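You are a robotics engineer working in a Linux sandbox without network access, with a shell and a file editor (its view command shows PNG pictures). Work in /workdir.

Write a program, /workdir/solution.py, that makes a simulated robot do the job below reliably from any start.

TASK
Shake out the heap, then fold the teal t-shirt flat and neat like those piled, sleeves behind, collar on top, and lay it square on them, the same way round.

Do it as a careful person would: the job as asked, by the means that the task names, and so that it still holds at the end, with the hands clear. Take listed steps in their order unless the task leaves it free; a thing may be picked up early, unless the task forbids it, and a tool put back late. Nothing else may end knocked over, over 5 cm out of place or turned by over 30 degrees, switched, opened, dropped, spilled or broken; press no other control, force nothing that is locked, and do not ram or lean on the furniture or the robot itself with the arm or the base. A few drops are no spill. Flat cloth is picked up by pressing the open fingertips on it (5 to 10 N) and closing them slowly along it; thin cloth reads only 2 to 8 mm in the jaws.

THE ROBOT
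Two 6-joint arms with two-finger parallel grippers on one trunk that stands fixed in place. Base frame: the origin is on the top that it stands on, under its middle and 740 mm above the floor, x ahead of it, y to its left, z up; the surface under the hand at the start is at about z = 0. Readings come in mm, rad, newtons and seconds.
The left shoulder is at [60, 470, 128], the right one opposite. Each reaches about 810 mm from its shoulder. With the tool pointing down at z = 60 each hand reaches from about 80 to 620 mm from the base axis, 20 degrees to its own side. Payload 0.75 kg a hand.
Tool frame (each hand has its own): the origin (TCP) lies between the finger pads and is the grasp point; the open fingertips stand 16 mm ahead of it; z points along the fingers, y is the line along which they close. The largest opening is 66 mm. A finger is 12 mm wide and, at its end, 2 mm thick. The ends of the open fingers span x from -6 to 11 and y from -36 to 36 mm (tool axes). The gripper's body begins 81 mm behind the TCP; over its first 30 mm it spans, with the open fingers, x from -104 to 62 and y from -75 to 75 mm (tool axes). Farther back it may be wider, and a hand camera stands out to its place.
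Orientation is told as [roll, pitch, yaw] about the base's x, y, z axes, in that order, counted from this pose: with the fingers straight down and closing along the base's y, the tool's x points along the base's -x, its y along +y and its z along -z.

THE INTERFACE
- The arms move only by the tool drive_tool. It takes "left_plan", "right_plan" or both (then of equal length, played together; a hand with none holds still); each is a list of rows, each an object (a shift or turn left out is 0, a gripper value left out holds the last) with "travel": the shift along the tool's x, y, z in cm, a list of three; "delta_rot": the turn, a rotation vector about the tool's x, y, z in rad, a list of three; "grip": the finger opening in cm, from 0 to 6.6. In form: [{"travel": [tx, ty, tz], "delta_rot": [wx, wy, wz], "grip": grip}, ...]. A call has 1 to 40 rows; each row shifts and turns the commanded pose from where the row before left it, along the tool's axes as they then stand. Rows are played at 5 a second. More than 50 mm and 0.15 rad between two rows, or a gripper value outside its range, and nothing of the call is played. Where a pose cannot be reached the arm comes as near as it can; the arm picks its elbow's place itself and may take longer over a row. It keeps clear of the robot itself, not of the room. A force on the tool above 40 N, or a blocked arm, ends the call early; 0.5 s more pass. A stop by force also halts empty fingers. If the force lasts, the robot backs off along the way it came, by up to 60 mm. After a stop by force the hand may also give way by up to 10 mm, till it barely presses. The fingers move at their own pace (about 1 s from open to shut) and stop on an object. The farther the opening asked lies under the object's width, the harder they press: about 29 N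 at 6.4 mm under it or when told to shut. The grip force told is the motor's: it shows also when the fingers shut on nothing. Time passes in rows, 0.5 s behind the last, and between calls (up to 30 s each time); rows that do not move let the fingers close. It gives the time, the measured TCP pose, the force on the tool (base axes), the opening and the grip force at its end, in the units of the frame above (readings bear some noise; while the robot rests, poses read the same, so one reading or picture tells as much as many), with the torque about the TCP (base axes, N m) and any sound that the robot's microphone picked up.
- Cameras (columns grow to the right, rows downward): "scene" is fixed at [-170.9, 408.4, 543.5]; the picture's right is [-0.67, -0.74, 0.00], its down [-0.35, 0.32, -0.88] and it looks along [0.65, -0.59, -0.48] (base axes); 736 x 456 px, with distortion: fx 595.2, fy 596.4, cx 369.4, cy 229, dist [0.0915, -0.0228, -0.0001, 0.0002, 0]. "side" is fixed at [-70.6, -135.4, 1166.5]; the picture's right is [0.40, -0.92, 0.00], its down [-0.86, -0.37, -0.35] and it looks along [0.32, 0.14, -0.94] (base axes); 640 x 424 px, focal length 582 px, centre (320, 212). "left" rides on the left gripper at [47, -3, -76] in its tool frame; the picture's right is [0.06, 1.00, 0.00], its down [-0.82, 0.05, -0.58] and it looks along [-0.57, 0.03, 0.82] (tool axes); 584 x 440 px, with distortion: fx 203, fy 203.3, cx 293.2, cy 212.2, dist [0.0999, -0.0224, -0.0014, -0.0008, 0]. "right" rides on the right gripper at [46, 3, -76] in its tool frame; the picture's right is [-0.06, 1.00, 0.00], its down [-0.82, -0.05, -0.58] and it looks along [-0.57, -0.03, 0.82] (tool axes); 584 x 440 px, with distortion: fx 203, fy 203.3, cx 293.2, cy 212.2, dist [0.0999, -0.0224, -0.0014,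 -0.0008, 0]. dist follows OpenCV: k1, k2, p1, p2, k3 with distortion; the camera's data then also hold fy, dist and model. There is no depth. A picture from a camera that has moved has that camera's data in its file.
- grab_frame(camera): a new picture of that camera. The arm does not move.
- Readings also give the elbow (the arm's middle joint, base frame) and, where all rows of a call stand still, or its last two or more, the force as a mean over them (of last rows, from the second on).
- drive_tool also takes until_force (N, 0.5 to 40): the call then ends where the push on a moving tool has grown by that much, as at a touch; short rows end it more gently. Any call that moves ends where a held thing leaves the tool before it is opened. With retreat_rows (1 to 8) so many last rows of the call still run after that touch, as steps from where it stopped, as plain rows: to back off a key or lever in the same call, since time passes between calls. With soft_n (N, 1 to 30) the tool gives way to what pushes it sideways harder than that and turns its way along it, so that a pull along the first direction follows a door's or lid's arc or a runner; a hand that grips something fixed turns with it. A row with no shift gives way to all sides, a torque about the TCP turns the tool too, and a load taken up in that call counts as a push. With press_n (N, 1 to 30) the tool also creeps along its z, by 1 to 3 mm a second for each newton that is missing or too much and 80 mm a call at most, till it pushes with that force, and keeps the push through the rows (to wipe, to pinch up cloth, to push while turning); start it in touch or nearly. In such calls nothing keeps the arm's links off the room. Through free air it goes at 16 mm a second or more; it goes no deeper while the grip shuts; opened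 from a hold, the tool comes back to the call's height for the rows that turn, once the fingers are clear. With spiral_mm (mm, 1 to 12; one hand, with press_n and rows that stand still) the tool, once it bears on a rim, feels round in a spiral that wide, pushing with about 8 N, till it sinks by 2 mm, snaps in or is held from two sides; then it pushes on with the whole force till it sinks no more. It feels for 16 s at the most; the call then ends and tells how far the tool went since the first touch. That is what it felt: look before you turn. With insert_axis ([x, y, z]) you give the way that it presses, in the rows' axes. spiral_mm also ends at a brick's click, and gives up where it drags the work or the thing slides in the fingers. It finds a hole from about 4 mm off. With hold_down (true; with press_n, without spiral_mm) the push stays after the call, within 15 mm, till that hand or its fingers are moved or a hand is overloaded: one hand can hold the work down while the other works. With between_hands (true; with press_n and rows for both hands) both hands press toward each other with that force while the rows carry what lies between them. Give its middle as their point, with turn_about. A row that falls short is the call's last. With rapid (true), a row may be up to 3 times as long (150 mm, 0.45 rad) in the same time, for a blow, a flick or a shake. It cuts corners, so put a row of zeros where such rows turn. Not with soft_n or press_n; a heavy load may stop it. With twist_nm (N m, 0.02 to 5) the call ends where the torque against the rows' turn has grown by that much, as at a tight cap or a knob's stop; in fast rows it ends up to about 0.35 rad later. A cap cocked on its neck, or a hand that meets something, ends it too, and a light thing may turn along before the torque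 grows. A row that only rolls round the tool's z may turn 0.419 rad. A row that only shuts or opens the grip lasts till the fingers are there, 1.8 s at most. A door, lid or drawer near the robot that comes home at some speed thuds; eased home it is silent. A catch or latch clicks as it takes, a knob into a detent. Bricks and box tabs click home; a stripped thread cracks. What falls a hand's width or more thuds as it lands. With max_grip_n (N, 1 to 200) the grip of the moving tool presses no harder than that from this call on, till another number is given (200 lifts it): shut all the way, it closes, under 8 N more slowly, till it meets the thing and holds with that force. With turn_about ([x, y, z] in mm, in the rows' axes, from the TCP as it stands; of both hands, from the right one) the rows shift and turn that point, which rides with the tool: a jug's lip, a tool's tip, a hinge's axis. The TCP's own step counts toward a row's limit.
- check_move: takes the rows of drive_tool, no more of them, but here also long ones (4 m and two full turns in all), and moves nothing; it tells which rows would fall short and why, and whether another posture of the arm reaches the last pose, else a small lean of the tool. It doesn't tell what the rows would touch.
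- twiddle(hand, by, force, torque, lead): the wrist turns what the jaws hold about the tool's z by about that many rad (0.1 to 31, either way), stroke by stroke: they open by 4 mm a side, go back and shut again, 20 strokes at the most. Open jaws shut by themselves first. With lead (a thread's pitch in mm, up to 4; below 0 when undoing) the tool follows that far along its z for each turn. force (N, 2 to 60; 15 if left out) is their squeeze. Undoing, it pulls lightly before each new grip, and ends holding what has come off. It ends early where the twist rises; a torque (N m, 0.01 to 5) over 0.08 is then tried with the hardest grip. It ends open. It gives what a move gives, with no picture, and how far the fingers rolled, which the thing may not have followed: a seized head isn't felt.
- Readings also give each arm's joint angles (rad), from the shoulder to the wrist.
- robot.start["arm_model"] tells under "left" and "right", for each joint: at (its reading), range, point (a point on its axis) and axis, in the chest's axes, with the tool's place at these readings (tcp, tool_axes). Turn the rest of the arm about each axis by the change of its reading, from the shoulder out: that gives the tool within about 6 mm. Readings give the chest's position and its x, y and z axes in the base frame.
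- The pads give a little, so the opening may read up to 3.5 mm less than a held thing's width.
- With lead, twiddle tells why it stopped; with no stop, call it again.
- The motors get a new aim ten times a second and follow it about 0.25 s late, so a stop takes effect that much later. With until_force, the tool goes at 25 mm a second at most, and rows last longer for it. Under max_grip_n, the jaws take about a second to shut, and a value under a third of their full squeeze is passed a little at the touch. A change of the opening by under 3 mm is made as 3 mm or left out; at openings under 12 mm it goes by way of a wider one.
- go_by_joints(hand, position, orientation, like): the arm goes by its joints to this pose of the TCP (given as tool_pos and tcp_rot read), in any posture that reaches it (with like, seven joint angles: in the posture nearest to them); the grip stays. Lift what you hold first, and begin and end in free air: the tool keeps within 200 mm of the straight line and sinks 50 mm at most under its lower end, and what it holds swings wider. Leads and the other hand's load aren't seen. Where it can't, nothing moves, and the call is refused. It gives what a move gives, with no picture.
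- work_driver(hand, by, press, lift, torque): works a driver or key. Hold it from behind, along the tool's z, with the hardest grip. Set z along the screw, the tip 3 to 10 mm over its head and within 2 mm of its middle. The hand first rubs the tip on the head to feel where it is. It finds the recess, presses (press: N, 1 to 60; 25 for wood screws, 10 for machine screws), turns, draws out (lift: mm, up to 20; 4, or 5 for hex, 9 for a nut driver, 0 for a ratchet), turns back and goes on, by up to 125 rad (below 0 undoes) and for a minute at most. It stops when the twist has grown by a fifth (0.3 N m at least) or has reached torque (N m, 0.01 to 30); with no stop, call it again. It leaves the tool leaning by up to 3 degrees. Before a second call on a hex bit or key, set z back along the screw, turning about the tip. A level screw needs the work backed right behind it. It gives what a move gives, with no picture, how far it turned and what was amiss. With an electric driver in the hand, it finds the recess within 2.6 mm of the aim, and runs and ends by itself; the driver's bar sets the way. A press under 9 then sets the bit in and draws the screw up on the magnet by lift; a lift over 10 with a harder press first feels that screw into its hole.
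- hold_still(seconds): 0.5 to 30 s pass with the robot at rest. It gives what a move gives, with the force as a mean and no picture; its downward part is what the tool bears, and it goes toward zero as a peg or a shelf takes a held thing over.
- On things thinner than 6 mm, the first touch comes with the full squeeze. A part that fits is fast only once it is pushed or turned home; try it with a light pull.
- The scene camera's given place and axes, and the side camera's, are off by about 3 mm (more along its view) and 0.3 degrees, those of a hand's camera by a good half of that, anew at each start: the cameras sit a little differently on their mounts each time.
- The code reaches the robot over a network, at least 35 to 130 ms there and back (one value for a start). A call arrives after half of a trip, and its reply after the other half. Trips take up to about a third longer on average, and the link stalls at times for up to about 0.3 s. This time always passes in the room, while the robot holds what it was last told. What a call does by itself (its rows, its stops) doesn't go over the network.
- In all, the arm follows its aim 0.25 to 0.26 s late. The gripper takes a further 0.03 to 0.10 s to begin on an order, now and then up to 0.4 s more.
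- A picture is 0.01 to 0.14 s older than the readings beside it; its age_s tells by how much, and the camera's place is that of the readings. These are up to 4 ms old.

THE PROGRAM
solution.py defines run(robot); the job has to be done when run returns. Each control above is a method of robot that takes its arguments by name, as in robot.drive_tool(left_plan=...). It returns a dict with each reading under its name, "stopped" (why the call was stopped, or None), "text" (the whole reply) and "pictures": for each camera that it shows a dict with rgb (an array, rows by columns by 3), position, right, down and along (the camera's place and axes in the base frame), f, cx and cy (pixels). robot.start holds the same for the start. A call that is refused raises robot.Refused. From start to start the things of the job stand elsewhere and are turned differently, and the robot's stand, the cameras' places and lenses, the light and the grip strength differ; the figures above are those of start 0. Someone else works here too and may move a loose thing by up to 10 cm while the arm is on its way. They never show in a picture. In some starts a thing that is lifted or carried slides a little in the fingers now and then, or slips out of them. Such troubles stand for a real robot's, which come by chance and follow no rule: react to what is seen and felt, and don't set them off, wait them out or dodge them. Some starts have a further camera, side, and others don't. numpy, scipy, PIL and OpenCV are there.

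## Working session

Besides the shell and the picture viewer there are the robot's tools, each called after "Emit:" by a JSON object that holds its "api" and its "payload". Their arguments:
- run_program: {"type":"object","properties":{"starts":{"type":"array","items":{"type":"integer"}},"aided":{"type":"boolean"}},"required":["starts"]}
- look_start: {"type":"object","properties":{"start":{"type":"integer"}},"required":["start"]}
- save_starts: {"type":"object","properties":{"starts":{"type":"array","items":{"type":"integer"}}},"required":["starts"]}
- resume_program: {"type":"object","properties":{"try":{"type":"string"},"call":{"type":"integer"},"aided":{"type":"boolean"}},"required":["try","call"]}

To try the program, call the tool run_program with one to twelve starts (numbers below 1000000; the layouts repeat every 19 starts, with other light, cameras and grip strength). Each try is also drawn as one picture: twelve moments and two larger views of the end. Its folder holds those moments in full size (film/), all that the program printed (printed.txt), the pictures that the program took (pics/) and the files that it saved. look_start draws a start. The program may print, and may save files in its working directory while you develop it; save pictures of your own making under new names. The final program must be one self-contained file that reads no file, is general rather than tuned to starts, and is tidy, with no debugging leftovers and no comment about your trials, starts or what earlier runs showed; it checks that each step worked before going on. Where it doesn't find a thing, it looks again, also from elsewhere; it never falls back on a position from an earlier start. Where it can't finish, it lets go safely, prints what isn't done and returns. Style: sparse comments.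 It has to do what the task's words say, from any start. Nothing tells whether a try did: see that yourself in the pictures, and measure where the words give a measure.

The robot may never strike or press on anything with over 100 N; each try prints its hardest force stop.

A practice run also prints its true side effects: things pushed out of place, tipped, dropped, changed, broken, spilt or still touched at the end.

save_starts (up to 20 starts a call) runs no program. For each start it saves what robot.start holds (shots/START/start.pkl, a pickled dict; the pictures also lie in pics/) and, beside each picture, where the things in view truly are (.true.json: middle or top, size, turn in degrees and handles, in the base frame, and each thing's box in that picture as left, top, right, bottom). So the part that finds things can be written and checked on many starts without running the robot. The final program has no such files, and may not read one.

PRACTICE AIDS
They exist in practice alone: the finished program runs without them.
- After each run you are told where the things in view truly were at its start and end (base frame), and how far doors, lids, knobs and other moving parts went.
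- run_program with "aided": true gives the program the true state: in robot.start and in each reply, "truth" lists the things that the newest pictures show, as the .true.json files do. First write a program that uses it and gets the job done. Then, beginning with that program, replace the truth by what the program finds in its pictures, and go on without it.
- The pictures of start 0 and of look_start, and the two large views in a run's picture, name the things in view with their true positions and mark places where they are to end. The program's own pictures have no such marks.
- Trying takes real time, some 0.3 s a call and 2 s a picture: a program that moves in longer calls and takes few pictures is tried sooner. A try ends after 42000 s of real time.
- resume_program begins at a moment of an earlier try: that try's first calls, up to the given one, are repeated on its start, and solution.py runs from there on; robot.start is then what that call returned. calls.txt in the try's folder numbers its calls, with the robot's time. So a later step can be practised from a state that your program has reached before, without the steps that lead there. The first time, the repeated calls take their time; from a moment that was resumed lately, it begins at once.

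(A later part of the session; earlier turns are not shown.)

View /workdir/v/a.png

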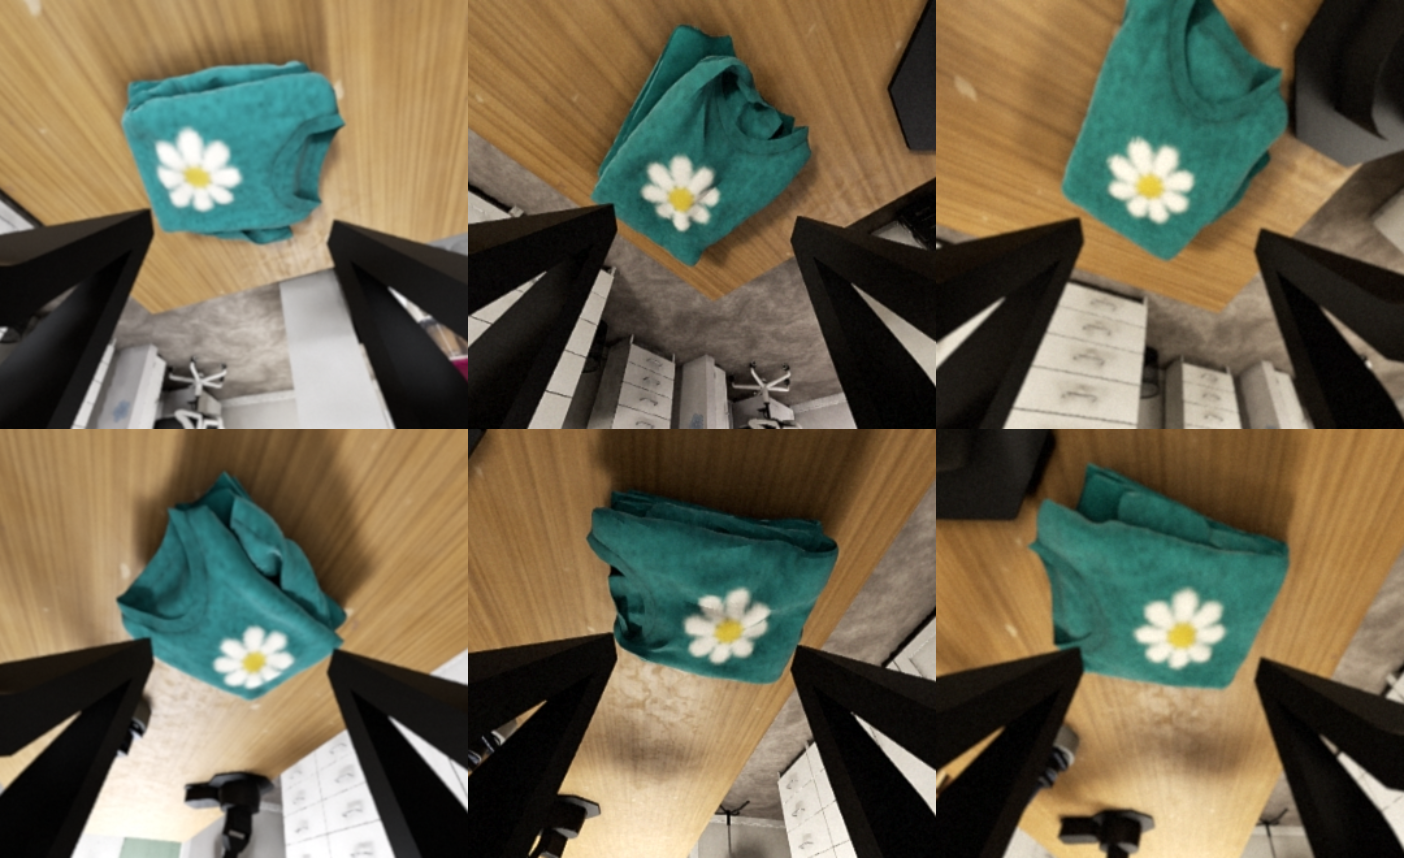

